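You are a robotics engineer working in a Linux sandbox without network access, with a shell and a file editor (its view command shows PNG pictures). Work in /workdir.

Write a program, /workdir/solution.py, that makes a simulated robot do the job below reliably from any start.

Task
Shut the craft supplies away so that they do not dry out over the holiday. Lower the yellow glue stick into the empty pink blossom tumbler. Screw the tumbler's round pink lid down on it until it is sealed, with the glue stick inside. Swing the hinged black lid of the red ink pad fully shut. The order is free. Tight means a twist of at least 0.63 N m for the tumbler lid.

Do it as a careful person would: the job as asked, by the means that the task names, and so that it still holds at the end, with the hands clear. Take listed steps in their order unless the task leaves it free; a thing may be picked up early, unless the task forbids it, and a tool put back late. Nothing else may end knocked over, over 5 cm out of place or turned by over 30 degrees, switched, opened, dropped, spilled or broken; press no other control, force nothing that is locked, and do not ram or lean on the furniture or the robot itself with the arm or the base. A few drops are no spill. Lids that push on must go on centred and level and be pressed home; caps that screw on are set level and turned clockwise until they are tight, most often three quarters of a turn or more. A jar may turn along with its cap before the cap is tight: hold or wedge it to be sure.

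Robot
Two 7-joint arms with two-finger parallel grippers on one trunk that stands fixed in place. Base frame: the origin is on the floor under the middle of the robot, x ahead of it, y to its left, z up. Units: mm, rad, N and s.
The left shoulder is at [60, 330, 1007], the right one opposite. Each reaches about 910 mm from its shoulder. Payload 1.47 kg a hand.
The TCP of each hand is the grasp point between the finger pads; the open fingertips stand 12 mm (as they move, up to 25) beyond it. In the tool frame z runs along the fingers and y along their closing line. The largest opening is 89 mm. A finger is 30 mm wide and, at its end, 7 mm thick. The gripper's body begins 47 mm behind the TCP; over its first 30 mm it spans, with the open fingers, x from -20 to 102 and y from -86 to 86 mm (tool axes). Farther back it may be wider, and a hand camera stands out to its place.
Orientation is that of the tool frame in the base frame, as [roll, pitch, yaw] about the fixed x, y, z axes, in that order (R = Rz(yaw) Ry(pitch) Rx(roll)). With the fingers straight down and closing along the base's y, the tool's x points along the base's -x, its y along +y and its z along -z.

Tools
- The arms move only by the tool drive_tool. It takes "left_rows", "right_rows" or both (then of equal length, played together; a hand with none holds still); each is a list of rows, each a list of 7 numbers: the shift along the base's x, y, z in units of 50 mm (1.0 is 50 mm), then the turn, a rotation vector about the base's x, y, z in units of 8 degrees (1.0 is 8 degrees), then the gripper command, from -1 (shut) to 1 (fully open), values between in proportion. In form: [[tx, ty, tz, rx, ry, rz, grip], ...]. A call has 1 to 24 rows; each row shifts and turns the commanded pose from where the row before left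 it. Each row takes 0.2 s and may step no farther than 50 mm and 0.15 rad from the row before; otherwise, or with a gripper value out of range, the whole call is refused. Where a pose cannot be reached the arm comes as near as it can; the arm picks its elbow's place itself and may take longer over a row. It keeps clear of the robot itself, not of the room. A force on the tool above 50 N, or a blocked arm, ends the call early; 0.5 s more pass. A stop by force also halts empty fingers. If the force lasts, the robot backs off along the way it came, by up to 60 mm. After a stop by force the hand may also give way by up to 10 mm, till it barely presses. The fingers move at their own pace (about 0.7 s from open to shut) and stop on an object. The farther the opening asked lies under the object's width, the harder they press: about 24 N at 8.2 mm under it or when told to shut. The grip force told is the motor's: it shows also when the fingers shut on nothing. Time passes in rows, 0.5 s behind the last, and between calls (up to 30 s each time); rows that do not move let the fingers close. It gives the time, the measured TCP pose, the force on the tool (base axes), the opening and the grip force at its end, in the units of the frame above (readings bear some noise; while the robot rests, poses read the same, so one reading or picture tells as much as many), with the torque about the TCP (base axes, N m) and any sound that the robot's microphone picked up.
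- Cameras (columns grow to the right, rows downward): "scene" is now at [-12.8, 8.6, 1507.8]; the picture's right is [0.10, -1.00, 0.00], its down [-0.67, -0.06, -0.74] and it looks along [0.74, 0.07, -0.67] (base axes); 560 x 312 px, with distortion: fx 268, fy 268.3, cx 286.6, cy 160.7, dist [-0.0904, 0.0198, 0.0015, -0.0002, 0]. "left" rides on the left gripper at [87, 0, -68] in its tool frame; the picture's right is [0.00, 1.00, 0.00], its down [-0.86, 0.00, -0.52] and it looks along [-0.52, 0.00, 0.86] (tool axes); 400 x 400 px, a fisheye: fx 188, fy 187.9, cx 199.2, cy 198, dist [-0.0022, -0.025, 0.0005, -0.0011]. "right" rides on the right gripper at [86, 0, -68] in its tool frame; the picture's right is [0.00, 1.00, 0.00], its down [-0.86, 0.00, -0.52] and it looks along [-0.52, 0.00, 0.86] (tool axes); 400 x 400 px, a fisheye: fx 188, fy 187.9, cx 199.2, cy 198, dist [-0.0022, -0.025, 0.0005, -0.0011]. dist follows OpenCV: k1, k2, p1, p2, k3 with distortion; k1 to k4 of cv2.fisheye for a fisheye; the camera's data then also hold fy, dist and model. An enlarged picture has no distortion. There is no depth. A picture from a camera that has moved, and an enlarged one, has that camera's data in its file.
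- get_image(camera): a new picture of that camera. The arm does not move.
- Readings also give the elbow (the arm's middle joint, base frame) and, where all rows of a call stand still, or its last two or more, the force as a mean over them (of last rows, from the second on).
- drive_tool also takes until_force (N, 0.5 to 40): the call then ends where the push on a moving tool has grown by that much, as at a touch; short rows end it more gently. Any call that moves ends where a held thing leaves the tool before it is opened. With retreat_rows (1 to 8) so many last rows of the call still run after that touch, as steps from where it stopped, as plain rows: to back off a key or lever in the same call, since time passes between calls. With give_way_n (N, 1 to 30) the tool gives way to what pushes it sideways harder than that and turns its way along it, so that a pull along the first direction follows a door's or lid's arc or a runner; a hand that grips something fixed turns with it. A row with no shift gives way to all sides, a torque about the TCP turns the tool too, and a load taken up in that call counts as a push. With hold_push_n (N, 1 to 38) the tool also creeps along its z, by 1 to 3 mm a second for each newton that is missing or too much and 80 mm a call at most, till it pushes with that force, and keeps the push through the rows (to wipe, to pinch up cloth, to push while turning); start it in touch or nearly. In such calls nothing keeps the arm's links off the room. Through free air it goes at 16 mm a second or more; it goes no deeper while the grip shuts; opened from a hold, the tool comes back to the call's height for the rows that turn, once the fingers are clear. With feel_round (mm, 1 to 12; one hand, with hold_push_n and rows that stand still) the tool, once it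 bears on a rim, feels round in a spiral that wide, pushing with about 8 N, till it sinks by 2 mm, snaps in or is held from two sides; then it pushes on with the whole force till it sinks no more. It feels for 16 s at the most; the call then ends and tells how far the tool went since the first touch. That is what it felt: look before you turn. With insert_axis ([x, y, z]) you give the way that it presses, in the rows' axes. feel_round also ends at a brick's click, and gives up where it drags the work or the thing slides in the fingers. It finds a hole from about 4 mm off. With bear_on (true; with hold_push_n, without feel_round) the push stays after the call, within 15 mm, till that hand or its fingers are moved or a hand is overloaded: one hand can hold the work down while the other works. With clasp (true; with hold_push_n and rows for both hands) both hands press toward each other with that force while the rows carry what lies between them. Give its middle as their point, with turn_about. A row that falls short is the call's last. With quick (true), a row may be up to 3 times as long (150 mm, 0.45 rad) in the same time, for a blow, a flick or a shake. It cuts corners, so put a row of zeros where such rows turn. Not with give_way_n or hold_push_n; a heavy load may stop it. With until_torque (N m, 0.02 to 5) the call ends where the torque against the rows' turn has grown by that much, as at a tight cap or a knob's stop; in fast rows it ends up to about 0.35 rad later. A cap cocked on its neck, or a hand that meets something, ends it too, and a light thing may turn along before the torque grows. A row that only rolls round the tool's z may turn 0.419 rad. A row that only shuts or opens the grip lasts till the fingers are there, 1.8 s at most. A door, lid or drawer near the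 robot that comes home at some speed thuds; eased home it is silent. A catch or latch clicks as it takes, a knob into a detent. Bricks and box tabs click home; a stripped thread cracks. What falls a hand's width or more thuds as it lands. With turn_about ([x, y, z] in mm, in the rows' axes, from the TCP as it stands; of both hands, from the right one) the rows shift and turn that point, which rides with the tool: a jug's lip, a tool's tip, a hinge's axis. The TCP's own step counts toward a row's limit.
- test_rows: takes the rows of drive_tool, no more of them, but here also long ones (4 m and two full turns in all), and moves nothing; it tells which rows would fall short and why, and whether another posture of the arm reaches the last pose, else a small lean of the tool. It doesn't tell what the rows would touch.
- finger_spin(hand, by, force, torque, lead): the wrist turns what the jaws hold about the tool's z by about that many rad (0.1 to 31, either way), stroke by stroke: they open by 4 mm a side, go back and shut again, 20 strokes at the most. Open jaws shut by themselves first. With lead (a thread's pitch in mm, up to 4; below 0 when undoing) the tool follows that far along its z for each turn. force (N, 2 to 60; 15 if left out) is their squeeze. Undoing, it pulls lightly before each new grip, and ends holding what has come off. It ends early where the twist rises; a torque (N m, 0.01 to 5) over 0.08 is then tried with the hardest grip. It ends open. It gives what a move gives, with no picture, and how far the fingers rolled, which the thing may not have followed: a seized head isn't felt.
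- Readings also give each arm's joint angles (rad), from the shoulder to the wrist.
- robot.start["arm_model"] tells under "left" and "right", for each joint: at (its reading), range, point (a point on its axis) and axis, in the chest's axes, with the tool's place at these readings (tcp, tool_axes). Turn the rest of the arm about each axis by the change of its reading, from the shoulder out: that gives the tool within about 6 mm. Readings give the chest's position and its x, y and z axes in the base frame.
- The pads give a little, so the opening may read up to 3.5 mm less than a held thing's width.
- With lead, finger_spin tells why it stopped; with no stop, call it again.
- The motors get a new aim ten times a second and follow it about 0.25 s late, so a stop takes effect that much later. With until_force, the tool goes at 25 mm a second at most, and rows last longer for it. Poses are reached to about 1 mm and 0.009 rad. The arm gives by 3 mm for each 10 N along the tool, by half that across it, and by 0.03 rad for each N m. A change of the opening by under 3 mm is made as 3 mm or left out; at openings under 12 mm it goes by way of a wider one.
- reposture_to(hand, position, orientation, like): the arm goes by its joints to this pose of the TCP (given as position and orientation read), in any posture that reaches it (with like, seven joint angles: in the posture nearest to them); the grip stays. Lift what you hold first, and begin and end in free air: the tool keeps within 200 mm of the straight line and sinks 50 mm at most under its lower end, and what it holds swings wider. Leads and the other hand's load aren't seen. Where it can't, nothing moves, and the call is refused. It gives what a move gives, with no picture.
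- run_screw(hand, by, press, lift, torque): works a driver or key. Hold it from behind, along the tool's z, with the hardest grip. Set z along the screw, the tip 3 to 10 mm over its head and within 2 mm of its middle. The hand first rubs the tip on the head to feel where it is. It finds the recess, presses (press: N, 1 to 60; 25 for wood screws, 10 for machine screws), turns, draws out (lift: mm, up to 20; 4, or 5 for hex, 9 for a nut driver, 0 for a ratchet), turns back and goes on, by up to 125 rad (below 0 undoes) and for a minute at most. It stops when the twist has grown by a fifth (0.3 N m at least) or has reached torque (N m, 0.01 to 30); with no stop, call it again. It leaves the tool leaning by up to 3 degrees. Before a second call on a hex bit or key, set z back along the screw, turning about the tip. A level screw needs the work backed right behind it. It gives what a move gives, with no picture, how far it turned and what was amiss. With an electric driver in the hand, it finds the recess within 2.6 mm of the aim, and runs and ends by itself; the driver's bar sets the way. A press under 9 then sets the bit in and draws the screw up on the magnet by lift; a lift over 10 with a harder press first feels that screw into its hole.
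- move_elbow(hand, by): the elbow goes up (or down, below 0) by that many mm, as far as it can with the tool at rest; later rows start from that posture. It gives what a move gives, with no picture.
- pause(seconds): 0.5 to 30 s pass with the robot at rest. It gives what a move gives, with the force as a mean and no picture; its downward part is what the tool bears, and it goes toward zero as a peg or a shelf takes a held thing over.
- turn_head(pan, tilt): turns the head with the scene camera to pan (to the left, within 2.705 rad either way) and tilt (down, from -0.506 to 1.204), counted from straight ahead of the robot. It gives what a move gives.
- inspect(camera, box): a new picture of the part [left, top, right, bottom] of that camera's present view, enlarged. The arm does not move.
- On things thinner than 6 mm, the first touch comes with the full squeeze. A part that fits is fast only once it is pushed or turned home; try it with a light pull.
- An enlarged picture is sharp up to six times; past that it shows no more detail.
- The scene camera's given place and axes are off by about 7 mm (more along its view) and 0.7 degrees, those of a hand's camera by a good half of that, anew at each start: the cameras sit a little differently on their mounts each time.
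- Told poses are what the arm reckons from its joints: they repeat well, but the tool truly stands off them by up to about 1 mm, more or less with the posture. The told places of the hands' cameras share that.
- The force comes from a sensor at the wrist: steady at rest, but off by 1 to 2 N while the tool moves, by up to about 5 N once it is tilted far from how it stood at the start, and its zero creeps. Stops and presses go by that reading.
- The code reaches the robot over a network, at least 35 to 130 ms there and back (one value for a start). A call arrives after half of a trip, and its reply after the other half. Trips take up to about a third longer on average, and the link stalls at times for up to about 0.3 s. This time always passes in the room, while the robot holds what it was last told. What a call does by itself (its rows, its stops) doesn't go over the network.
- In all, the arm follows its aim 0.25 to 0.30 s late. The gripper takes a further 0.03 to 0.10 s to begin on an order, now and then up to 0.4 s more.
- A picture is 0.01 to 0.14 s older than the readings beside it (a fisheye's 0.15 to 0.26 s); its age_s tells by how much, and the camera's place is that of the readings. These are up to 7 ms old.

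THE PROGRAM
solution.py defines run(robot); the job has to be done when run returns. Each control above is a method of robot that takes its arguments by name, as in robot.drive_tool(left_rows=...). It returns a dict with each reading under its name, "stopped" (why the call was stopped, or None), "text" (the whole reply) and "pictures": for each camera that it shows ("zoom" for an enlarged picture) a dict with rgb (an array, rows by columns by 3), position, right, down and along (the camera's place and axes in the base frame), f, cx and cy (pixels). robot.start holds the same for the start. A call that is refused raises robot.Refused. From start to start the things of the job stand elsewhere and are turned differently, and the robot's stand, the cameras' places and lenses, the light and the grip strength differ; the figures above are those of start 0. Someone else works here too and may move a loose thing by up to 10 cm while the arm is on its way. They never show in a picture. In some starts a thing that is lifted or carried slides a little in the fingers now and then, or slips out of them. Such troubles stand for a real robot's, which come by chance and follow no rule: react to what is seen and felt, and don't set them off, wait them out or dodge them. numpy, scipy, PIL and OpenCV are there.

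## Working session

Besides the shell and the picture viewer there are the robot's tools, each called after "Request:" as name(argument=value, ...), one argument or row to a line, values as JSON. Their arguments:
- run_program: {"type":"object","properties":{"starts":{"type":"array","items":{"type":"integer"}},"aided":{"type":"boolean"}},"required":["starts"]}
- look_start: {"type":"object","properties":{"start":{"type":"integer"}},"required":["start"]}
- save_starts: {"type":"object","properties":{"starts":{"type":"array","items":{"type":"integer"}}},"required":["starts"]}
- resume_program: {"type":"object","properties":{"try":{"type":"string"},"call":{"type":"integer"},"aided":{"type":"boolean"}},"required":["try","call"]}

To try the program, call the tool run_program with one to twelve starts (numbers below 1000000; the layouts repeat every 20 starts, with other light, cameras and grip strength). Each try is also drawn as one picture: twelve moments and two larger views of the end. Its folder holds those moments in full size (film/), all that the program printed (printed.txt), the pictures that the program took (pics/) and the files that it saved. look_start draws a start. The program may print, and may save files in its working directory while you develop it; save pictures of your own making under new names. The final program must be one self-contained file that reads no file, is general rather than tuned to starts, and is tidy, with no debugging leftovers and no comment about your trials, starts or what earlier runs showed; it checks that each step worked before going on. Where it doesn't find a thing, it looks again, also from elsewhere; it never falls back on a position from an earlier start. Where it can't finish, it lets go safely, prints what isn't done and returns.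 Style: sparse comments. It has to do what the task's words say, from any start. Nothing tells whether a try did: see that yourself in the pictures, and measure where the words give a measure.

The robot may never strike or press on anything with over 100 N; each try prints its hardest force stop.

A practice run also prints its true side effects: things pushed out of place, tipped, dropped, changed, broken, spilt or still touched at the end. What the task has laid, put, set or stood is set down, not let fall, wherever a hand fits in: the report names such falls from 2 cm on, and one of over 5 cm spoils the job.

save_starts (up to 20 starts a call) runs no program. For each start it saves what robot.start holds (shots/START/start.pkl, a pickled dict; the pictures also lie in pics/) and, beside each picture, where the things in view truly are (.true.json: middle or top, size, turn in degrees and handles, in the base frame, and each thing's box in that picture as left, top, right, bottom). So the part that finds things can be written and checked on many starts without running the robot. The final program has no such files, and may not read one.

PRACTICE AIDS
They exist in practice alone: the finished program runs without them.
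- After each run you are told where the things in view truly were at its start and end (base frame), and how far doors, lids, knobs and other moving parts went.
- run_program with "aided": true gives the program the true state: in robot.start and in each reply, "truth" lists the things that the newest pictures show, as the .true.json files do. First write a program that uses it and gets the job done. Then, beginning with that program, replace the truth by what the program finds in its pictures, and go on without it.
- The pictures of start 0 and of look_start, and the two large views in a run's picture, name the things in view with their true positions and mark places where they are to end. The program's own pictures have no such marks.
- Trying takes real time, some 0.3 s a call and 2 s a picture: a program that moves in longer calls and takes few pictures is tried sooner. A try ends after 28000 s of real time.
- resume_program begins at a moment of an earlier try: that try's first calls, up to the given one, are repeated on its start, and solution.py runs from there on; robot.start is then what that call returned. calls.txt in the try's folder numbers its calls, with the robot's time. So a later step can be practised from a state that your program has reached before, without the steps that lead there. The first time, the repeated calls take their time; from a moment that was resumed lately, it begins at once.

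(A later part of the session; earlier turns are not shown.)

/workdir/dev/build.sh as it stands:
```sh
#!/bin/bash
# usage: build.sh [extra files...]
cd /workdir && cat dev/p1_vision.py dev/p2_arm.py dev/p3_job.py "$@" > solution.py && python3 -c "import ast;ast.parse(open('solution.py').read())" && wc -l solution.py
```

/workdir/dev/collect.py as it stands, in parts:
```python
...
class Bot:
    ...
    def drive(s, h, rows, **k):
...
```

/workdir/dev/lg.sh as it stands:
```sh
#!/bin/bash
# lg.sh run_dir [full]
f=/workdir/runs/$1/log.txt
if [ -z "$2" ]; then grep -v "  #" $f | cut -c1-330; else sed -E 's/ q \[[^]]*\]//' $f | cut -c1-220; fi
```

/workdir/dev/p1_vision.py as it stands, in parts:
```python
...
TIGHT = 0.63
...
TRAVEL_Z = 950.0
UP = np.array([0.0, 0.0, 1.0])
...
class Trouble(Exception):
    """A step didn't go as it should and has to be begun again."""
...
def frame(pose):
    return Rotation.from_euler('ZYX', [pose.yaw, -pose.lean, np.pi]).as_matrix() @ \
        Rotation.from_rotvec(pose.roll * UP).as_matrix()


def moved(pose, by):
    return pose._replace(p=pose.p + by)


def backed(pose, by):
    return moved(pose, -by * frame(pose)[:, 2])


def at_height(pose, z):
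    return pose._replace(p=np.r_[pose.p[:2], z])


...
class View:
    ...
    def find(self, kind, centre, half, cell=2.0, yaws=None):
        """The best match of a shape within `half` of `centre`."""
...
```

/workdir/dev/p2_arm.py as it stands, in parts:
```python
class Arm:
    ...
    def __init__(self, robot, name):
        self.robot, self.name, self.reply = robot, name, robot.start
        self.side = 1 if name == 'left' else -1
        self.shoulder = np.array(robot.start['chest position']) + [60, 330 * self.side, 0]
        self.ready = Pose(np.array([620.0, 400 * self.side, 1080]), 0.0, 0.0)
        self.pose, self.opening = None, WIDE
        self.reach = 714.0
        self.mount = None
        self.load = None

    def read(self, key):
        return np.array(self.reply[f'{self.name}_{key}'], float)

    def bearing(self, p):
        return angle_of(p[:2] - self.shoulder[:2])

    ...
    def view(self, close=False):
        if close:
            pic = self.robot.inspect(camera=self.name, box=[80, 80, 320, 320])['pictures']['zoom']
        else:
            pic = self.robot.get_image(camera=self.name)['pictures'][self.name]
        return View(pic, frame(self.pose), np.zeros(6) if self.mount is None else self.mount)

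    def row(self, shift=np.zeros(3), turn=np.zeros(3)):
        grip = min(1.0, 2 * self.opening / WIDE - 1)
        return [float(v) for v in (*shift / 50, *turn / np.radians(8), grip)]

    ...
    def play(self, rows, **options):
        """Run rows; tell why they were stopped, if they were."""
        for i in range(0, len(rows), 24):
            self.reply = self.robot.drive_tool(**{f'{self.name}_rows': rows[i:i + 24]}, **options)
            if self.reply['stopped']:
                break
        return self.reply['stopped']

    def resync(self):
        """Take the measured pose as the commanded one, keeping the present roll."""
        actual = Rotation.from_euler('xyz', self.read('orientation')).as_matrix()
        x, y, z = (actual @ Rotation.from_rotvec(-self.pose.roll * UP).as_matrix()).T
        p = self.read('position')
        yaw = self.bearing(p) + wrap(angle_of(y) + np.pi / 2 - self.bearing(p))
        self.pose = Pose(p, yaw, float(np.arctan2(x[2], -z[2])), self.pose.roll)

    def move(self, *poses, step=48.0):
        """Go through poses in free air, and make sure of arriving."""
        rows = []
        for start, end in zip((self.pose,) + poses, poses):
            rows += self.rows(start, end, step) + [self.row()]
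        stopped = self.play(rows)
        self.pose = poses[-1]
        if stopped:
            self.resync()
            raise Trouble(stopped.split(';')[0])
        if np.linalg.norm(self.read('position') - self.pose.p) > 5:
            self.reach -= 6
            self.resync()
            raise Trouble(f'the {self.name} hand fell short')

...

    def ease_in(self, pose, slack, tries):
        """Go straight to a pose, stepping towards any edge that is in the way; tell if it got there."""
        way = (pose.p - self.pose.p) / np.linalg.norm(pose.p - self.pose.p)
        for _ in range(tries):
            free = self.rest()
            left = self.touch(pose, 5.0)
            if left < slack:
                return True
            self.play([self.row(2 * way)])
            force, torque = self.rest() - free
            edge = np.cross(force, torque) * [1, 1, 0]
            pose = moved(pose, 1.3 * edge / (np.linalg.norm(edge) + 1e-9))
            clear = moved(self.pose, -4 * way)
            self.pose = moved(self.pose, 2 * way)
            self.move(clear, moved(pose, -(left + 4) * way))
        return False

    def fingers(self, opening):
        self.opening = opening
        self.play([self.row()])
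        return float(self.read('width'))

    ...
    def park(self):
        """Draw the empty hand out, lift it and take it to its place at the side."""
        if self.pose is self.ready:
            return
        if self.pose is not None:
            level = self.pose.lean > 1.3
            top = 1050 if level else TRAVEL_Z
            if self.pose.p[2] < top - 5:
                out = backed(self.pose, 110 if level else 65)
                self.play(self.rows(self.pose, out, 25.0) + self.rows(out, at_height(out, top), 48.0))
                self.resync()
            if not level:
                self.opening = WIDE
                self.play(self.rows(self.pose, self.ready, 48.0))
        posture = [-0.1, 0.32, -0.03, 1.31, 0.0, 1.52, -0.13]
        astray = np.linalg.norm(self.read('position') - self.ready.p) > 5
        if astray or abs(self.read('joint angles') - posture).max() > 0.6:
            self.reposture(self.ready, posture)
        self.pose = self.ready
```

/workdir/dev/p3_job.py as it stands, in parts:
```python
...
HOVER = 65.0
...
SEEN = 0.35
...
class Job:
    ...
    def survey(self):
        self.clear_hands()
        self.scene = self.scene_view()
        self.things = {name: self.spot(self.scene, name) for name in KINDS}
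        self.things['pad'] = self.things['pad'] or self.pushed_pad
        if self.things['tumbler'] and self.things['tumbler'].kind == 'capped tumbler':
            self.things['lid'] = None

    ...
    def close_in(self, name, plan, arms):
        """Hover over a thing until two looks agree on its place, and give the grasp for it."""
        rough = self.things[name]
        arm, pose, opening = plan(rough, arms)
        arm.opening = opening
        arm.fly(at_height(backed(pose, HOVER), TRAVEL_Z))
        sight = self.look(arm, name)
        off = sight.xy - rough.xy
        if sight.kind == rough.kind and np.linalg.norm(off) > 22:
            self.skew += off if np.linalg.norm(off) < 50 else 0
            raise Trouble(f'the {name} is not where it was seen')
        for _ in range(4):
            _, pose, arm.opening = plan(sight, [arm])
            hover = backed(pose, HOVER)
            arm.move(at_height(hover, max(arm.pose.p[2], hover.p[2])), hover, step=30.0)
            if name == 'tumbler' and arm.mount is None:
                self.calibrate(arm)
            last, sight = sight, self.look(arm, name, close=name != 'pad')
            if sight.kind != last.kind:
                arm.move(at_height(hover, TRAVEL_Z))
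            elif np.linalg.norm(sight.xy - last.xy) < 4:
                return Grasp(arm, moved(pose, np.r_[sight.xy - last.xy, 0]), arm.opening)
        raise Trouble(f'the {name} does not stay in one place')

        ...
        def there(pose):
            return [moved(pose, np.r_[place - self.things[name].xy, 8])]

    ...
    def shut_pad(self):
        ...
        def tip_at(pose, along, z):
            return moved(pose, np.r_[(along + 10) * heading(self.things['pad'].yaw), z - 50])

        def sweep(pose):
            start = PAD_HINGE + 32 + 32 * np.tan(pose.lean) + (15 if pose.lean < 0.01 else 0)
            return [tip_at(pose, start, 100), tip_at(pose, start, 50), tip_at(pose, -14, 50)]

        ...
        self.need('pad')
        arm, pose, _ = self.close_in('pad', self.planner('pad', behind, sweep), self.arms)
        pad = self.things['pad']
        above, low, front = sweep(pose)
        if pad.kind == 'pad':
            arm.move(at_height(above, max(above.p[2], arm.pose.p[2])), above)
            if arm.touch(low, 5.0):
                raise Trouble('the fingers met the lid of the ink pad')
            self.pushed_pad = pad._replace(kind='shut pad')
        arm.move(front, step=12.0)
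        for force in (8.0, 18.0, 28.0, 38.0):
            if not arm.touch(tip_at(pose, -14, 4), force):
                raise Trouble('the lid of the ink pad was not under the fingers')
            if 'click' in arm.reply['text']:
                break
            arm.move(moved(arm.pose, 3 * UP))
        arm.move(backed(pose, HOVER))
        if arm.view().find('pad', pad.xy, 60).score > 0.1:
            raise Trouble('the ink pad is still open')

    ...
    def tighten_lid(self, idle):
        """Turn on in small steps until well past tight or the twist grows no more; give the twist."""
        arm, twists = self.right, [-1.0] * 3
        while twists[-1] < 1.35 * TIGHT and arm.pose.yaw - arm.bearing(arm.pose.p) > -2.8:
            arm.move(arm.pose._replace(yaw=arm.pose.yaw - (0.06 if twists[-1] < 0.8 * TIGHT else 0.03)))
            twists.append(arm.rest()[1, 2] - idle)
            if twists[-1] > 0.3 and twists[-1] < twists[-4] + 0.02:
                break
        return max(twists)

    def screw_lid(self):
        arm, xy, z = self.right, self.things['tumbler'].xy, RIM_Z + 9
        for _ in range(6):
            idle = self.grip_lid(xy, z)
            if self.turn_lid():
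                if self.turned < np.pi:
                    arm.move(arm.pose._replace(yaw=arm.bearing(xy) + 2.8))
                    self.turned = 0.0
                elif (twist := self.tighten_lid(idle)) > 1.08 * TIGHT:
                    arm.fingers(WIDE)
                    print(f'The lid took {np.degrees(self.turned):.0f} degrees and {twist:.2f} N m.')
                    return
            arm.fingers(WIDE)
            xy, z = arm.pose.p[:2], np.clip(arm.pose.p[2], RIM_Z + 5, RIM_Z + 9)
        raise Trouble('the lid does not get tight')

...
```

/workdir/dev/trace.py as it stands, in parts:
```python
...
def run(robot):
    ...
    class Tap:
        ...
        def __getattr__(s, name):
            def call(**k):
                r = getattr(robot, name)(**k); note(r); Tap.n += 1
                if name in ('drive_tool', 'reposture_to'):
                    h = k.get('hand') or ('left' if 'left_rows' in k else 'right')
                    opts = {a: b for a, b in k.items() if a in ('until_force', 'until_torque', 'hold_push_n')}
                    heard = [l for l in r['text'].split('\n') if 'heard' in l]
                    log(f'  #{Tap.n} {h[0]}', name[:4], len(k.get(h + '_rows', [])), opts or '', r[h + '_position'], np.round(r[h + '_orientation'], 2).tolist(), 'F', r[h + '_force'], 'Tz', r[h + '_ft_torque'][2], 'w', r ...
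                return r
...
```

```bash
cd /workdir && dev/lg.sh 017_start5 full | head -42; dev/lg.sh 017_start5 | grep survey | cut -c1-250 | tail -14
```

```text
   3.3   #1 r repo 0  [620.0, -400.4, 1079.5] [-3.14, 0.0, 0.0] F [0.1, 0.0, 0.0] Tz 0.0 w 88.7 0.1 
   6.7   #2 l repo 0  [619.8, 400.4, 1079.9] [3.14, -0.0, 0.0] F [-0.5, -0.1, 0.3] Tz 0.0 w 88.7 0.0 
   7.9 survey tumbler [636. -96.] s=0.81 err=[-4.  4.] | stick [620.  24.] s=0.80 err=[0. 4.] | lid [ 600. -244.] s=0.94 err=[0. 6.] | pad [580. 152.] s=0.85 yaw=-2 err=[-4.  2.] skew [0. 0.] padlid 100.6 truelid [[600.0
  11.6   #5 l driv 9  [569.8, 152.1, 949.9] [-3.14, -0.0, -0.04] F [-0.2, 0.2, -0.1] Tz 0.0 w 36.0 0.1 
  11.6 look left high pad [584. 158.] s=0.78 yaw=0 err=[0. 8.]
  13.9   #7 l driv 6  [573.5, 158.2, 879.1] [-3.14, 0.0, -0.0] F [0.0, 0.2, 0.3] Tz 0.0 w 36.0 0.0 
  13.9 look left high pad [584. 158.] s=0.80 yaw=0 err=[0. 8.]
  13.9 grasp pad left [574.  158.  814.5] yaw 0.00 lean 0.00
  15.9   #9 l driv 5  [668.2, 158.1, 864.1] [-3.14, 0.0, -0.0] F [0.0, 0.0, 0.2] Tz 0.0 w 36.0 0.0 
  18.5   #10 l driv 3 {'until_force': 5.0} [667.9, 157.9, 814.1] [-3.14, 0.0, -0.0] F [0.0, 0.1, 0.5] Tz 0.0 w 36.0 0.1 
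  21.1   #11 l driv 10  [569.8, 158.0, 814.3] [-3.14, 0.0, -0.0] F [-0.1, 0.2, -0.1] Tz 0.0 w 36.0 0.0 
  23.4   #12 l driv 3 {'until_force': 8.0} [570.8, 157.8, 781.5] [-3.14, 0.0, -0.0] F [0.1, 0.1, 1.5] Tz 0.01 w 36.0 0.1 stopped in row 3 (left hand): the force on the tool passed its limit at 50 N (the readings are from
  23.4 PRINT shut_pad: stopped in row 3 (left hand): the force on the tool passed its limit at 50 N (the readings are from after the stop)
  25.2   #13 l driv 6  [570.7, 157.6, 950.2] [-3.14, 0.0, -0.0] F [0.0, 0.3, 0.0] Tz 0.0 w 36.0 0.1 
  27.0   #14 l driv 6  [620.7, 399.7, 1079.4] [3.14, -0.0, -0.0] F [-0.1, -0.2, 0.0] Tz 0.0 w 88.7 0.0 
  28.0 survey tumbler [636. -96.] s=0.82 err=[-4.  4.] | stick [620.  24.] s=0.80 err=[0. 4.] | lid [ 600. -244.] s=0.95 err=[0. 6.] | shut pad [584. 158.] s=0.80 yaw=0 err=[-1.  8.] skew [0. 0.] padlid -0.0 truelid [[60
  31.7   #17 l driv 9  [573.6, 158.1, 949.7] [-3.14, -0.0, -0.0] F [0.1, -0.1, 0.4] Tz 0.0 w 36.0 0.1 
  31.7 look left high shut pad [586. 158.] s=0.97 yaw=0 err=[1. 8.]
  33.8   #19 l driv 6  [575.5, 158.4, 879.4] [-3.14, -0.0, -0.0] F [0.0, 0.2, 0.1] Tz 0.0 w 36.0 0.1 
  33.8 look left high shut pad [586. 158.] s=0.98 yaw=0 err=[1. 8.]
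  33.8 grasp pad left [576.  158.  814.5] yaw -0.00 lean 0.00
  36.1   #21 l driv 7  [571.3, 158.3, 814.2] [-3.14, -0.0, -0.0] F [-0.1, 0.1, 0.1] Tz 0.0 w 36.0 0.1 
  38.6   #22 l driv 3 {'until_force': 8.0} [572.8, 157.6, 781.7] [-3.14, -0.0, -0.0] F [-0.4, 0.4, 1.2] Tz 0.0 w 36.0 0.0 stopped in row 3 (
  39.6   #23 l driv 2  [571.4, 157.8, 784.9] [-3.14, -0.0, -0.0] F [0.2, 0.1, -0.2] Tz 0.0 w 36.0 0.2 
  41.0   #24 l driv 1 {'until_force': 18.0} [574.3, 156.8, 781.7] [3.14, -0.0, -0.0] F [-0.1, -0.2, 2.9] Tz 0.0 w 36.8 1.5 stopped in row 1 (
  42.0   #25 l driv 2  [574.2, 156.5, 783.9] [3.14, -0.0, -0.0] F [0.3, 0.2, 0.0] Tz 0.0 w 35.7 0.0 
  43.8   #26 l driv 1 {'until_force': 28.0} [579.0, 155.8, 779.9] [3.14, -0.01, 0.0] F [-2.6, 1.8, 18.6] Tz 0.01 w 38.3 3.9 
  43.8 PRINT shut_pad: the lid of the ink pad was not under the fingers
  44.9   #27 l driv 6  [574.7, 157.4, 828.3] [3.14, -0.01, 0.0] F [0.1, 0.1, 0.1] Tz 0.0 w 36.8 0.1 stopped in row 3 (left hand): the held thing left the tool; the commanded pose is now the measured one
  47.1   #28 l driv 8  [619.7, 399.2, 1079.9] [3.14, 0.0, -0.0] F [0.5, 0.2, -0.5] Tz 0.01 w 88.7 0.1 
  48.2 survey tumbler [636. -96.] s=0.83 err=[-4.  4.] | stick [620.  24.] s=0.80 err=[0. 4.] | lid [ 600. -244.] s=0.94 err=[0. 6.] | shut pad [584. 158.] s=0.80 yaw=0 err=[-6. 11.] skew [0. 0.] padlid -0.0 truelid [[60
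  51.8   #31 l driv 9  [573.3, 157.7, 950.1] [3.14, 0.0, -0.0] F [0.1, 0.3, 0.1] Tz 0.0 w 35.7 0.0 
  51.8 look left high shut pad [590. 156.] s=0.97 yaw=0 err=[0. 9.]
  53.9   #33 l driv 6  [579.2, 156.0, 879.6] [3.14, 0.0, -0.0] F [0.1, 0.4, 0.1] Tz 0.0 w 35.7 0.1 
  53.9 look left high shut pad [590. 154.] s=0.97 yaw=0 err=[0. 7.]
  53.9 grasp pad left [580.  154.  814.5] yaw 0.00 lean 0.00
  56.2   #35 l driv 7  [575.5, 154.2, 814.7] [3.14, 0.0, -0.0] F [0.2, 0.2, 0.1] Tz 0.0 w 35.7 0.1 
  58.6   #36 l driv 3 {'until_force': 8.0} [575.8, 153.8, 781.8] [3.14, 0.0, -0.0] F [0.3, 0.2, 1.3] Tz -0.01 w 35.7 0.4 stopped in row 3 (
  59.6   #37 l driv 2  [575.3, 153.6, 784.6] [3.14, 0.0, -0.0] F [0.2, 0.4, -0.1] Tz 0.0 w 35.7 0.0 
  61.1   #38 l driv 1 {'until_force': 18.0} [578.8, 153.1, 782.1] [3.14, -0.01, -0.0] F [0.1, 0.3, 0.8] Tz 0.0 w 35.7 0.1 stopped in row 1 (
  62.1   #39 l driv 2  [578.9, 153.0, 783.3] [3.14, -0.01, -0.0] F [0.1, 0.2, 0.0] Tz 0.0 w 35.7 0.0 
  63.9   #40 l driv 1 {'until_force': 28.0} [583.2, 151.8, 780.4] [3.14, -0.01, -0.0] F [-3.3, 2.1, 19.8] Tz 0.0 w 38.0 3.7 
  48.2 survey tumbler [636. -96.] s=0.83 err=[-4.  4.] | stick [620.  24.] s=0.80 err=[0. 4.] | lid [ 600. -244.] s=0.94 err=[0. 6.] | shut pad [584. 158.] s=0.80 yaw=0 err=[-6. 11.] skew [0. 0.] padlid -0.0 truelid [[600.0, -250.0, 751.0], 0] truest
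  69.0 survey tumbler [636. -96.] s=0.81 err=[-4.  4.] | stick [620.  24.] s=0.80 err=[0. 4.] | lid [ 600. -244.] s=0.94 err=[0. 6.] | shut pad [584. 158.] s=0.80 yaw=0 err=[-11.  13.] skew [0. 0.] padlid -0.0 truelid [[600.0, -250.0, 751.0], 0] true
  89.9 survey tumbler [636. -96.] s=0.82 err=[-4.  4.] | stick [620.  24.] s=0.81 err=[0. 4.] | lid [ 600. -244.] s=0.94 err=[0. 6.] | shut pad [584. 158.] s=0.80 yaw=0 err=[-14.  16.] skew [0. 0.] padlid -0.0 truelid [[600.0, -250.0, 751.0], 0] true
 109.6 survey tumbler [636. -96.] s=0.83 err=[-4.  4.] | stick [620.  24.] s=0.81 err=[0. 4.] | lid [ 600. -244.] s=0.94 err=[0. 6.] | shut pad [584. 158.] s=0.80 yaw=0 err=[-19.  18.] skew [0. 0.] padlid -0.0 truelid [[600.0, -250.0, 751.0], 0] true
 116.7 survey tumbler [ 656. -108.] s=0.83 err=[16. -8.] | stick [640.  12.] s=0.81 err=[20. -8.] | lid [ 620. -256.] s=0.94 err=[20. -6.] | shut pad [584. 158.] s=0.80 yaw=0 err=[-19.  18.] skew [ 20. -10.] padlid -0.0 truelid [[600.0, -250.0, 751.0
 123.3 survey tumbler [ 676. -116.] s=0.83 err=[ 36. -16.] | stick [660.   4.] s=0.81 err=[ 40. -16.] | lid [ 640. -264.] s=0.95 err=[ 40. -14.] | shut pad [584. 158.] s=0.80 yaw=0 err=[-19.  18.] skew [ 40. -20.] padlid -0.0 truelid [[600.0, -250.0,
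 131.1 survey tumbler [ 696. -128.] s=0.83 err=[ 56. -28.] | stick [680.  -8.] s=0.82 err=[ 60. -28.] | lid [ 660. -276.] s=0.94 err=[ 60. -26.] | shut pad [584. 158.] s=0.80 yaw=0 err=[-19.  18.] skew [ 60. -30.] padlid -0.0 truelid [[600.0, -250.0,
 139.2 survey tumbler [ 696. -128.] s=0.83 err=[ 56. -28.] | stick [680.  -8.] s=0.80 err=[ 60. -28.] | lid [ 660. -276.] s=0.94 err=[ 60. -26.] | shut pad [584. 158.] s=0.80 yaw=0 err=[-19.  18.] skew [ 60. -30.] padlid -0.0 truelid [[600.0, -250.0,
 146.6 survey tumbler [ 696. -128.] s=0.83 err=[ 56. -28.] | stick [680.  -8.] s=0.81 err=[ 60. -28.] | lid [ 660. -276.] s=0.94 err=[ 60. -26.] | shut pad [584. 158.] s=0.80 yaw=0 err=[-19.  18.] skew [ 60. -30.] padlid -0.0 truelid [[600.0, -250.0,
 154.7 survey tumbler [ 696. -128.] s=0.82 err=[ 56. -28.] | stick [680.  -8.] s=0.81 err=[ 60. -28.] | lid [ 660. -276.] s=0.94 err=[ 60. -26.] | shut pad [584. 158.] s=0.80 yaw=0 err=[-19.  18.] skew [ 60. -30.] padlid -0.0 truelid [[600.0, -250.0,
 162.2 survey tumbler [ 696. -128.] s=0.83 err=[ 56. -28.] | stick [680.  -8.] s=0.81 err=[ 60. -28.] | lid [ 660. -276.] s=0.94 err=[ 60. -26.] | shut pad [584. 158.] s=0.80 yaw=0 err=[-19.  18.] skew [ 60. -30.] padlid -0.0 truelid [[600.0, -250.0,
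 168.8 survey tumbler [ 696. -128.] s=0.84 err=[ 56. -28.] | stick [680.  -8.] s=0.81 err=[ 60. -28.] | lid [ 660. -276.] s=0.94 err=[ 60. -26.] | shut pad [584. 158.] s=0.80 yaw=0 err=[-19.  18.] skew [ 60. -30.] padlid -0.0 truelid [[600.0, -250.0,
 175.5 survey tumbler [ 696. -128.] s=0.83 err=[ 56. -28.] | stick [680.  -8.] s=0.80 err=[ 60. -28.] | lid [ 660. -276.] s=0.93 err=[ 60. -26.] | shut pad [584. 158.] s=0.80 yaw=0 err=[-19.  18.] skew [ 60. -30.] padlid -0.0 truelid [[600.0, -250.0,
 182.9 survey tumbler [ 696. -128.] s=0.83 err=[ 56. -28.] | stick [680.  -8.] s=0.81 err=[ 60. -28.] | lid [ 660. -276.] s=0.94 err=[ 60. -26.] | shut pad [584. 158.] s=0.80 yaw=0 err=[-19.  18.] skew [ 60. -30.] padlid -0.0 truelid [[600.0, -250.0,
```

View /workdir/runs/017_start5/film.png

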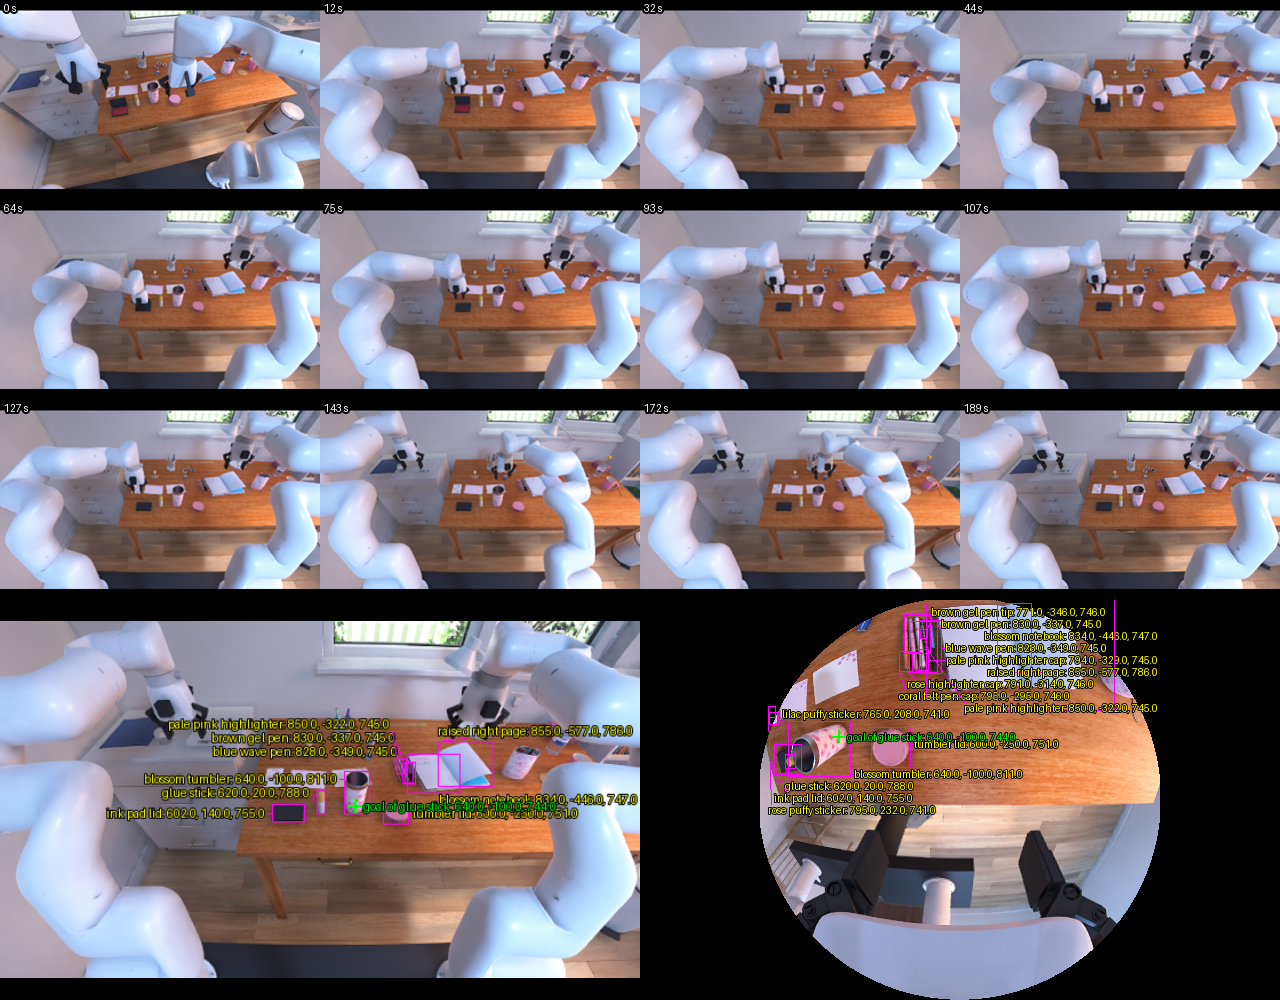

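```bash
cd /workdir && grep -h "heard" runs/01[4-7]*/log.txt | sed -E 's/ q \[[^]]*\]//' | cut -c1-400; dev/lg.sh 017_start0 | cut -c1-200 | grep -v "   fit"; dev/lg.sh 017_start0 full | tail -48 | cut -c1-170
```

```text
  23.4   #12 l driv 3 {'until_force': 8.0} [570.6, 157.8, 781.7] [-3.14, 0.0, 0.0] F [0.3, 0.0, -0.3] Tz 0.0 w 36.0 0.0 stopped in row 3 ( heard: click
  24.7   #12 l driv 3 {'until_force': 8.0} [570.8, 158.0, 781.7] [-3.14, 0.0, 0.0] F [0.2, 0.3, -0.1] Tz 0.0 w 36.0 0.0 stopped in row 3 ( heard: click
  24.0   #12 l driv 3 {'until_force': 8.0} [723.3, 152.3, 785.7] [3.14, -0.41, -0.04] F [0.1, 0.4, 0.8] Tz -0.04 w 35.6 0.0 stopped in row 3 ( heard: click
  23.4   #12 l driv 3 {'until_force': 8.0} [570.8, 157.8, 781.5] [-3.14, 0.0, -0.0] F [0.1, 0.1, 1.5] Tz 0.01 w 36.0 0.1 stopped in row 3 (left hand): the force on the tool passed its limit at 50 N (the readings are from after the stop); the commanded pose is now the measured one heard: click
   8.0 survey tumbler [ 772. -104.] s=0.96 err=[-18.  -4.] | stick [760.  12.] s=0.75 err=[-10.  -8.] | lid [ 740. -252.] s=0.88 err=[-10.  -2.] | pad [718. 142.] s=0.80 yaw=-2 err=[-16.  -8.] skew [0
  11.7 look left high pad [732. 152.] s=0.80 yaw=-2 err=[-2.  2.]
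  13.9 look left high pad [732. 152.] s=0.84 yaw=-2 err=[-2.  2.]
  13.9 grasp pad left [726.3 152.2 818.4] yaw -0.03 lean 0.40
  29.8 survey tumbler [ 772. -104.] s=0.95 err=[-18.  -4.] | stick [760.  12.] s=0.75 err=[-10.  -8.] | lid [ 740. -252.] s=0.88 err=[-10.  -2.] | shut pad [732. 152.] s=0.84 yaw=-2 err=[-4.  3.] skew
  29.8 place tumbler [ 685. -115.]
  34.2 look right high tumbler [787.7 -99.2] s=0.95 err=[-2.3  0.8]
  42.5 mount right [ 2.8  0.4 -3.3 -0.1  0.  -1.3]
  42.5 look right close tumbler [ 788.4 -101. ] s=0.95 err=[-1.6 -1. ]
  42.5 grasp tumbler right [ 788.4 -101.   863.2] yaw 0.31 lean 0.30
  58.7 survey tumbler [ 668. -116.] s=0.90 err=[-18.  -2.] | stick [760.  12.] s=0.74 err=[-10.  -8.] | lid [ 740. -252.] s=0.88 err=[-10.  -2.] | shut pad [732. 152.] s=0.84 yaw=-2 err=[-4.  3.] skew
  62.8 look right high tumbler [ 685.5 -115.7] s=0.90 err=[-0.5 -1.7]
  65.2 look right close tumbler [ 684.9 -115.2] s=0.90 err=[-1.1 -1.2]
  65.2 grasp tumbler right [ 684.9 -115.2  874. ] yaw 0.33 lean 0.00
  72.5 look left high stick [768.  24.] s=0.97 err=[-2.  4.]
  74.4 look left close stick [766.  22.] s=0.92 err=[-4.  2.]
  74.4 grasp stick left [760.8  24.2 837.7] yaw -0.41 lean 0.45
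  80.3 entry left [ 684.7 -115.1  996.9] yaw -0.62 lean 0.45
 101.3 survey tumbler [ 668. -116.] s=0.90 err=[-18.  -2.] | None | lid [ 740. -252.] s=0.88 err=[-10.  -2.] | shut pad [732. 152.] s=0.84 yaw=-2 err=[-4.  3.] skew [0. 0.] padlid -0.0 truelid [[750.0
 105.0 look right high tumbler [ 684.9 -114.3] s=0.90 err=[-1.1 -0.3]
 106.6 look right close tumbler [ 684.7 -115.9] s=0.90 err=[-1.3 -1.9]
 106.6 grasp tumbler right [ 684.7 -115.9  874. ] yaw 0.33 lean 0.00
 125.7 look right high tumbler [ 684.4 -118.3] s=0.90 err=[-1.6 -2.3]
 127.3 look right close tumbler [ 684.7 -118.4] s=0.90 err=[-1.3 -2.4]
 127.3 grasp tumbler right [ 684.7 -118.4  874. ] yaw 0.33 lean 0.00
 129.4 look right high lid [ 749.1 -250.2] s=0.88 err=[-0.9 -0.2]
 131.7 look right close lid [ 748.  -251.2] s=0.88 err=[-2.  -1.2]
 131.7 grasp lid right [ 748.  -251.2  760.2] yaw 0.12 lean 0.05
 214.4 tight 0.86 idle 0.0 turned 338.7732989905149
 215.8 PRINT The lid took 339 degrees and 0.86 N m.
 228.6 survey capped tumbler [ 668. -120.] s=0.81 err=[-17.  -3.] | None | None | shut pad [732. 152.] s=0.84 yaw=-2 err=[-4.  3.] skew [0. 0.] padlid -0.0 truelid [[685.0, -117.0, 880.0], 0] truestic
 228.6 PRINT All done.
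 228.6 END cpu 7.1
 149.0   #97 r driv 2  [682.1, -118.9, 931.2] [-3.14, -0.05, 0.12] F [0.1, 0.1, 0.3] Tz 0.0 w 88.8 0.0 
 154.0   #98 r driv 22  [684.6, -119.3, 922.7] [3.14, -0.0, 2.93] F [-0.2, -0.1, 0.6] Tz -0.01 w 88.8 0.1 
 155.0   #99 r driv 2  [684.6, -119.0, 922.7] [3.14, -0.0, 2.92] F [-0.2, 0.0, 0.6] Tz 0.0 w 88.8 0.2 
 157.2   #100 r driv 2 {'until_force': 5.0} [685.1, -118.7, 896.9] [3.13, 0.0, 2.93] F [-0.7, -0.2, 2.4] Tz 0.03 w 88.8 0.5 stopped in row 2 (
 158.0   #101 r driv 1  [684.9, -117.8, 896.2] [3.14, 0.0, 2.93] F [0.2, 0.4, 3.7] Tz 0.0 w 89.2 1.0 
 159.0   #102 r driv 2  [684.9, -117.8, 896.2] [3.14, 0.0, 2.93] F [0.3, 0.5, 3.7] Tz -0.01 w 89.2 0.5 
 160.4   #103 r driv 4  [684.5, -117.5, 900.4] [-3.14, -0.0, 2.93] F [0.0, 0.2, 0.4] Tz -0.01 w 88.8 0.0 
 161.4   #104 r driv 2  [684.4, -117.5, 900.5] [-3.14, -0.0, 2.93] F [-0.1, 0.2, 0.4] Tz -0.01 w 88.8 0.0 
 162.4   #105 r driv 1 {'until_force': 5.0} [684.3, -117.3, 889.9] [-3.14, -0.0, 2.93] F [-0.2, 0.1, 0.6] Tz -0.01 w 88.8 0.1 
 163.4   #106 r driv 2  [684.3, -117.1, 890.3] [-3.14, -0.0, 2.93] F [-0.3, 0.2, 0.5] Tz -0.01 w 88.8 0.2 
 165.0   #107 r driv 1  [684.4, -116.9, 891.1] [3.14, -0.0, 2.93] F [0.9, 2.4, 1.8] Tz -0.05 w 86.4 23.8 
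 171.6   #108 r driv 24 {'hold_push_n': 6.0, 'until_torque': 0.25} [686.3, -117.4, 889.7] [-3.14, -0.01, 0.53] F [2.7, 2.9, 5.8] Tz 0.07 w 86.4 24.1 
 176.2   #109 r driv 20 {'hold_push_n': 6.0, 'until_torque': 0.25} [685.5, -118.6, 888.2] [-3.14, -0.0, -1.48] F [-0.7, 0.5, 6.4] Tz 0.08 w 86.4 24.0 
 177.8   #110 r driv 1  [685.5, -118.9, 888.1] [3.14, -0.0, -1.48] F [-0.1, 0.1, 0.5] Tz -0.01 w 88.8 0.0 
 179.2   #111 r driv 4  [684.3, -117.4, 919.9] [-3.14, -0.0, -1.48] F [0.1, 0.0, 0.1] Tz -0.02 w 88.8 0.0 
 184.7   #112 r driv 24  [684.3, -117.9, 919.9] [3.14, 0.0, 1.84] F [-0.4, 0.0, 0.4] Tz -0.02 w 88.8 0.0 
 187.1   #113 r driv 9  [684.5, -118.0, 919.2] [3.14, 0.0, 2.93] F [0.1, 0.0, 0.5] Tz -0.01 w 88.8 0.1 
 188.1   #114 r driv 2  [684.5, -117.9, 919.5] [3.14, 0.0, 2.92] F [0.0, 0.1, 0.4] Tz 0.0 w 88.8 0.1 
 190.1   #115 r driv 2 {'until_force': 5.0} [684.3, -117.7, 883.8] [3.14, 0.0, 2.92] F [-0.2, 0.0, 0.5] Tz 0.0 w 88.8 0.0 
 191.1   #116 r driv 2  [684.3, -117.7, 883.8] [3.14, 0.0, 2.92] F [-0.1, -0.1, 0.5] Tz 0.0 w 88.8 0.0 
 192.7   #117 r driv 1  [684.4, -117.0, 884.8] [3.14, 0.0, 2.92] F [-1.4, 1.2, 3.6] Tz 0.04 w 86.4 24.0 
 198.2   #118 r driv 24 {'hold_push_n': 6.0, 'until_torque': 0.25} [685.5, -116.5, 884.2] [3.14, -0.0, 1.74] F [0.9, 2.8, 5.3] Tz 0.08 w 86.4 24.1 
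 200.3   #119 r driv 24 {'hold_push_n': 6.0, 'until_torque': 0.25} [685.6, -116.5, 884.0] [3.14, -0.0, 1.42] F [0.0, 2.1, 1.4] Tz -0.37 w 86.4 24.0 stopped in row 8 (
 201.3   #120 r driv 2  [685.8, -116.7, 884.0] [3.14, -0.0, 1.39] F [1.4, 0.9, 0.2] Tz 0.41 w 86.4 23.7 
 202.3   #121 r driv 2  [685.8, -116.6, 883.9] [3.14, -0.0, 1.39] F [-0.9, 0.0, 1.0] Tz 0.38 w 86.4 23.7 
 203.3   #122 r driv 2  [685.9, -116.7, 883.9] [3.14, -0.0, 1.33] F [1.0, -0.4, 0.2] Tz 0.57 w 86.4 23.6 
 204.3   #123 r driv 2  [685.9, -116.6, 883.9] [3.14, -0.0, 1.33] F [0.2, -0.5, 0.2] Tz 0.58 w 86.4 23.3 
 205.4   #124 r driv 2  [685.9, -116.7, 883.8] [3.14, -0.0, 1.3] F [-0.6, -0.8, 0.9] Tz 0.65 w 86.4 23.7 
 206.4   #125 r driv 2  [685.9, -116.7, 883.8] [3.14, -0.0, 1.3] F [1.0, -0.1, 0.2] Tz 0.62 w 86.4 23.9 
 207.4   #126 r driv 2  [685.9, -116.7, 883.8] [3.14, -0.0, 1.28] F [0.1, -0.4, 0.4] Tz 0.71 w 86.4 23.4 
 208.4   #127 r driv 2  [685.9, -116.7, 883.8] [3.14, -0.0, 1.28] F [0.2, -0.5, 0.3] Tz 0.67 w 86.4 23.9 
 209.4   #128 r driv 2  [685.8, -116.5, 883.8] [3.14, -0.0, 1.24] F [-0.2, 0.1, 0.1] Tz 0.72 w 86.4 24.2 
 210.4   #129 r driv 2  [685.8, -116.5, 883.8] [3.14, -0.0, 1.24] F [-0.3, 0.3, 0.0] Tz 0.69 w 86.4 23.1 
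 211.4   #130 r driv 2  [685.8, -116.5, 883.8] [3.14, -0.0, 1.22] F [-0.5, -0.3, 0.1] Tz 0.79 w 86.4 24.0 
 212.4   #131 r driv 2  [685.8, -116.5, 883.8] [3.14, -0.0, 1.22] F [-0.4, -0.4, 0.2] Tz 0.79 w 86.4 24.1 
 213.4   #132 r driv 2  [685.5, -116.3, 883.8] [3.14, -0.0, 1.18] F [-0.7, -0.2, 0.1] Tz 0.86 w 86.4 23.8 
 214.4   #133 r driv 2  [685.5, -116.4, 883.8] [3.14, -0.0, 1.18] F [-0.8, -0.3, 0.3] Tz 0.86 w 86.4 23.6 
 214.4 tight 0.86 idle 0.0 turned 338.7732989905149
 215.8   #134 r driv 1  [685.6, -116.4, 883.8] [3.14, -0.0, 1.16] F [0.1, 0.3, 0.1] Tz -0.01 w 88.8 0.0 
 215.8 PRINT The lid took 339 degrees and 0.86 N m.
 217.2   #135 r driv 4  [686.1, -116.5, 950.0] [3.14, -0.0, 1.16] F [-0.1, 0.1, 0.3] Tz -0.01 w 88.8 0.0 
 219.6   #136 r driv 9  [619.5, -400.1, 1079.5] [3.14, -0.0, 0.0] F [0.3, 0.2, -0.1] Tz -0.01 w 88.8 0.1 
 220.8   #137 l driv 1  [679.7, -115.0, 797.4] [-2.61, -1.57, -0.81] F [3.1, 1.8, -0.6] Tz -0.4 w 88.8 0.1 
 223.7   #138 l driv 11  [573.3, -85.0, 1050.3] [-0.55, -1.57, -2.87] F [2.5, 2.2, -0.5] Tz -0.44 w 88.8 0.0 
 227.5   #139 l repo 0  [620.2, 400.1, 1080.1] [-3.14, 0.0, 0.0] F [-0.5, 0.0, 0.3] Tz 0.0 w 88.8 0.1 
 228.6 survey capped tumbler [ 668. -120.] s=0.81 err=[-17.  -3.] | None | None | shut pad [732. 152.] s=0.84 yaw=-2 err=[-4.  3.] skew [0. 0.] padlid -0.0 truelid [[685.
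 228.6 PRINT All done.
 228.6 END cpu 7.1
```

```bash
cd /workdir && python3 - <<'EOF'
s=open('dev/p2_arm.py').read()
old=s[s.index("    def move(self"):s.index("    def ease_in")]
new='''    def drive(self, rows):
        if stopped := self.play(rows):
            self.resync()
            raise Trouble(stopped.split(';')[0])

    def move(self, *poses, step=48.0):
        """Go through poses in free air, and make sure of arriving."""
        rows = []
        for start, end in zip((self.pose,) + poses, poses):
            rows += self.rows(start, end, step) + [self.row()]
        self.drive(rows)
        self.pose = poses[-1]
        shift = self.pose.p - self.read('position')
        turn = Rotation.from_matrix(frame(self.pose) @ self.axes().T).as_rotvec()
        if 1 < max(np.linalg.norm(shift), 80 * np.linalg.norm(turn)) < 10:
            self.drive([self.row(shift, turn)])
        if np.linalg.norm(self.pose.p - self.read('position')) > 4:
            self.reach -= 6
            self.resync()
            raise Trouble(f'the {self.name} hand fell short')

    def fly(self, pose):
        """Rise above all things, then go to a pose up there."""
        self.move(at_height(self.pose, max(self.pose.p[2], TRAVEL_Z)), pose)

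    def touch(self, pose, force):
        """Go straight to a pose, slowly at the end, until something is felt; tell the way that was left."""
        length = np.linalg.norm(pose.p - self.pose.p)
        way = (pose.p - self.pose.p) / length
        slow = moved(pose, -min(length, 30) * way)
        stopped = self.play(self.rows(self.pose, slow, 25.0) + self.rows(slow, pose, 2.2), until_force=force)
        if not stopped:
            self.pose = pose
            return 0.0
        if 'as much as was asked' not in stopped:
            self.resync()
            raise Trouble(stopped.split(';')[0])
        left = max(float((pose.p - self.read('position')) @ way), 0.01)
        self.pose = moved(pose, -left * way)
        return left

'''
s=s.replace(old,new)
s=s.replace("""        actual = Rotation.from_euler('xyz', self.read('orientation')).as_matrix()
        x, y, z = (actual @""","""        x, y, z = (self.axes() @""")
s=s.replace("""    def bearing(self, p):""","""    def axes(self):
        return Rotation.from_euler('xyz', self.read('orientation')).as_matrix()

    def bearing(self, p):""")
s=s.replace("""            if self.reply['stopped']:
                break
""","""            self.clicks += 'heard: click' in self.reply['text']
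            if self.reply['stopped']:
                break
""")
s=s.replace("""        self.load = None
""","""        self.load = None
        self.clicks = 0
""")
old=s[s.index("            if self.pose.p[2] < top - 5:"):s.index("            if not level:")]
s=s.replace(old,"""            out = backed(self.pose, 110 if level else 65)
            for _ in range(3):
                if self.pose.p[2] < top - 10:
                    self.play(self.rows(self.pose, out, 25.0) + self.rows(out, at_height(out, top), 48.0))
                    self.resync()
""")
open('dev/p2_arm.py','w').write(s)

s=open('dev/p3_job.py').read()
s=s.replace("""        self.things['pad'] = self.things['pad'] or self.pushed_pad
""","""        if self.things['pad'] is None and self.pushed_pad:
            sight = self.scene.find('shut pad', self.pushed_pad.xy, 120, 4.0)
            self.things['pad'] = sight if sight.score > SEEN else None
""")
s=s.replace("""            self.skew += off if np.linalg.norm(off) < 50 else 0
""","""            if np.linalg.norm(self.skew + off) < 45:
                self.skew = self.skew + off
""")
old=s[s.index("            self.pushed_pad = pad._replace"):s.index("        arm.move(backed(pose, HOVER))\n        if arm.view().find('pad'")]
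s=s.replace(old,"""            self.pushed_pad = pad
        clicks = arm.clicks
        arm.move(front, step=12.0)
        if not arm.touch(at_height(front, front.p[2] - 44), 8.0):
            raise Trouble('the lid of the ink pad was not under the fingers')
        for force in (16.0, 26.0, 36.0):
            if arm.clicks > clicks or not arm.touch(moved(arm.pose, -30 * UP), force):
                break
""")
s=s.replace("tip_at(pose, -14, 50)]","tip_at(pose, -14 if pose.lean < 0.01 else -22, 50)]")
old=s[s.index("            arm.move(arm.pose._replace(yaw=arm.pose.yaw - (0.06"):s.index("            twists.append(")]
s=s.replace(old,"""            arm.twist(-0.06 if twists[-1] < 0.8 * TIGHT else -0.03)
""")
s=s.replace("""                    arm.move(arm.pose._replace(yaw=arm.bearing(xy) + 2.8))
""","""                    arm.twist(arm.bearing(xy) + 2.8 - arm.pose.yaw)
""")
open('dev/p3_job.py','w').write(s)
s=open('dev/p2_arm.py').read()
s=s.replace("""    def fingers(self, opening):""","""    def twist(self, angle):
        turned = self.pose._replace(yaw=self.pose.yaw + angle)
        self.drive(self.rows(self.pose, turned, 1.0))
        self.pose = turned

    def fingers(self, opening):""")
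open('dev/p2_arm.py','w').write(s)
s=open('dev/trace.py').read()
s=s.replace("(r['stopped'] or '')[:400 if 'asked' not in (r['stopped'] or '') else 18], *heard)","*heard, (r['stopped'] or '')[:400 if 'asked' not in (r['stopped'] or '') else 18])")
open('dev/trace.py','w').write(s)
EOF
dev/build.sh dev/trace.py; grep -n "shut pad" dev/p3_job.py
```

```text
1008 solution.py
9:        'pad': (70, DESK + 80), 'shut pad': (60, PAD_TOP)}
118:            sight = self.scene.find('shut pad', self.pushed_pad.xy, 120, 4.0)
```

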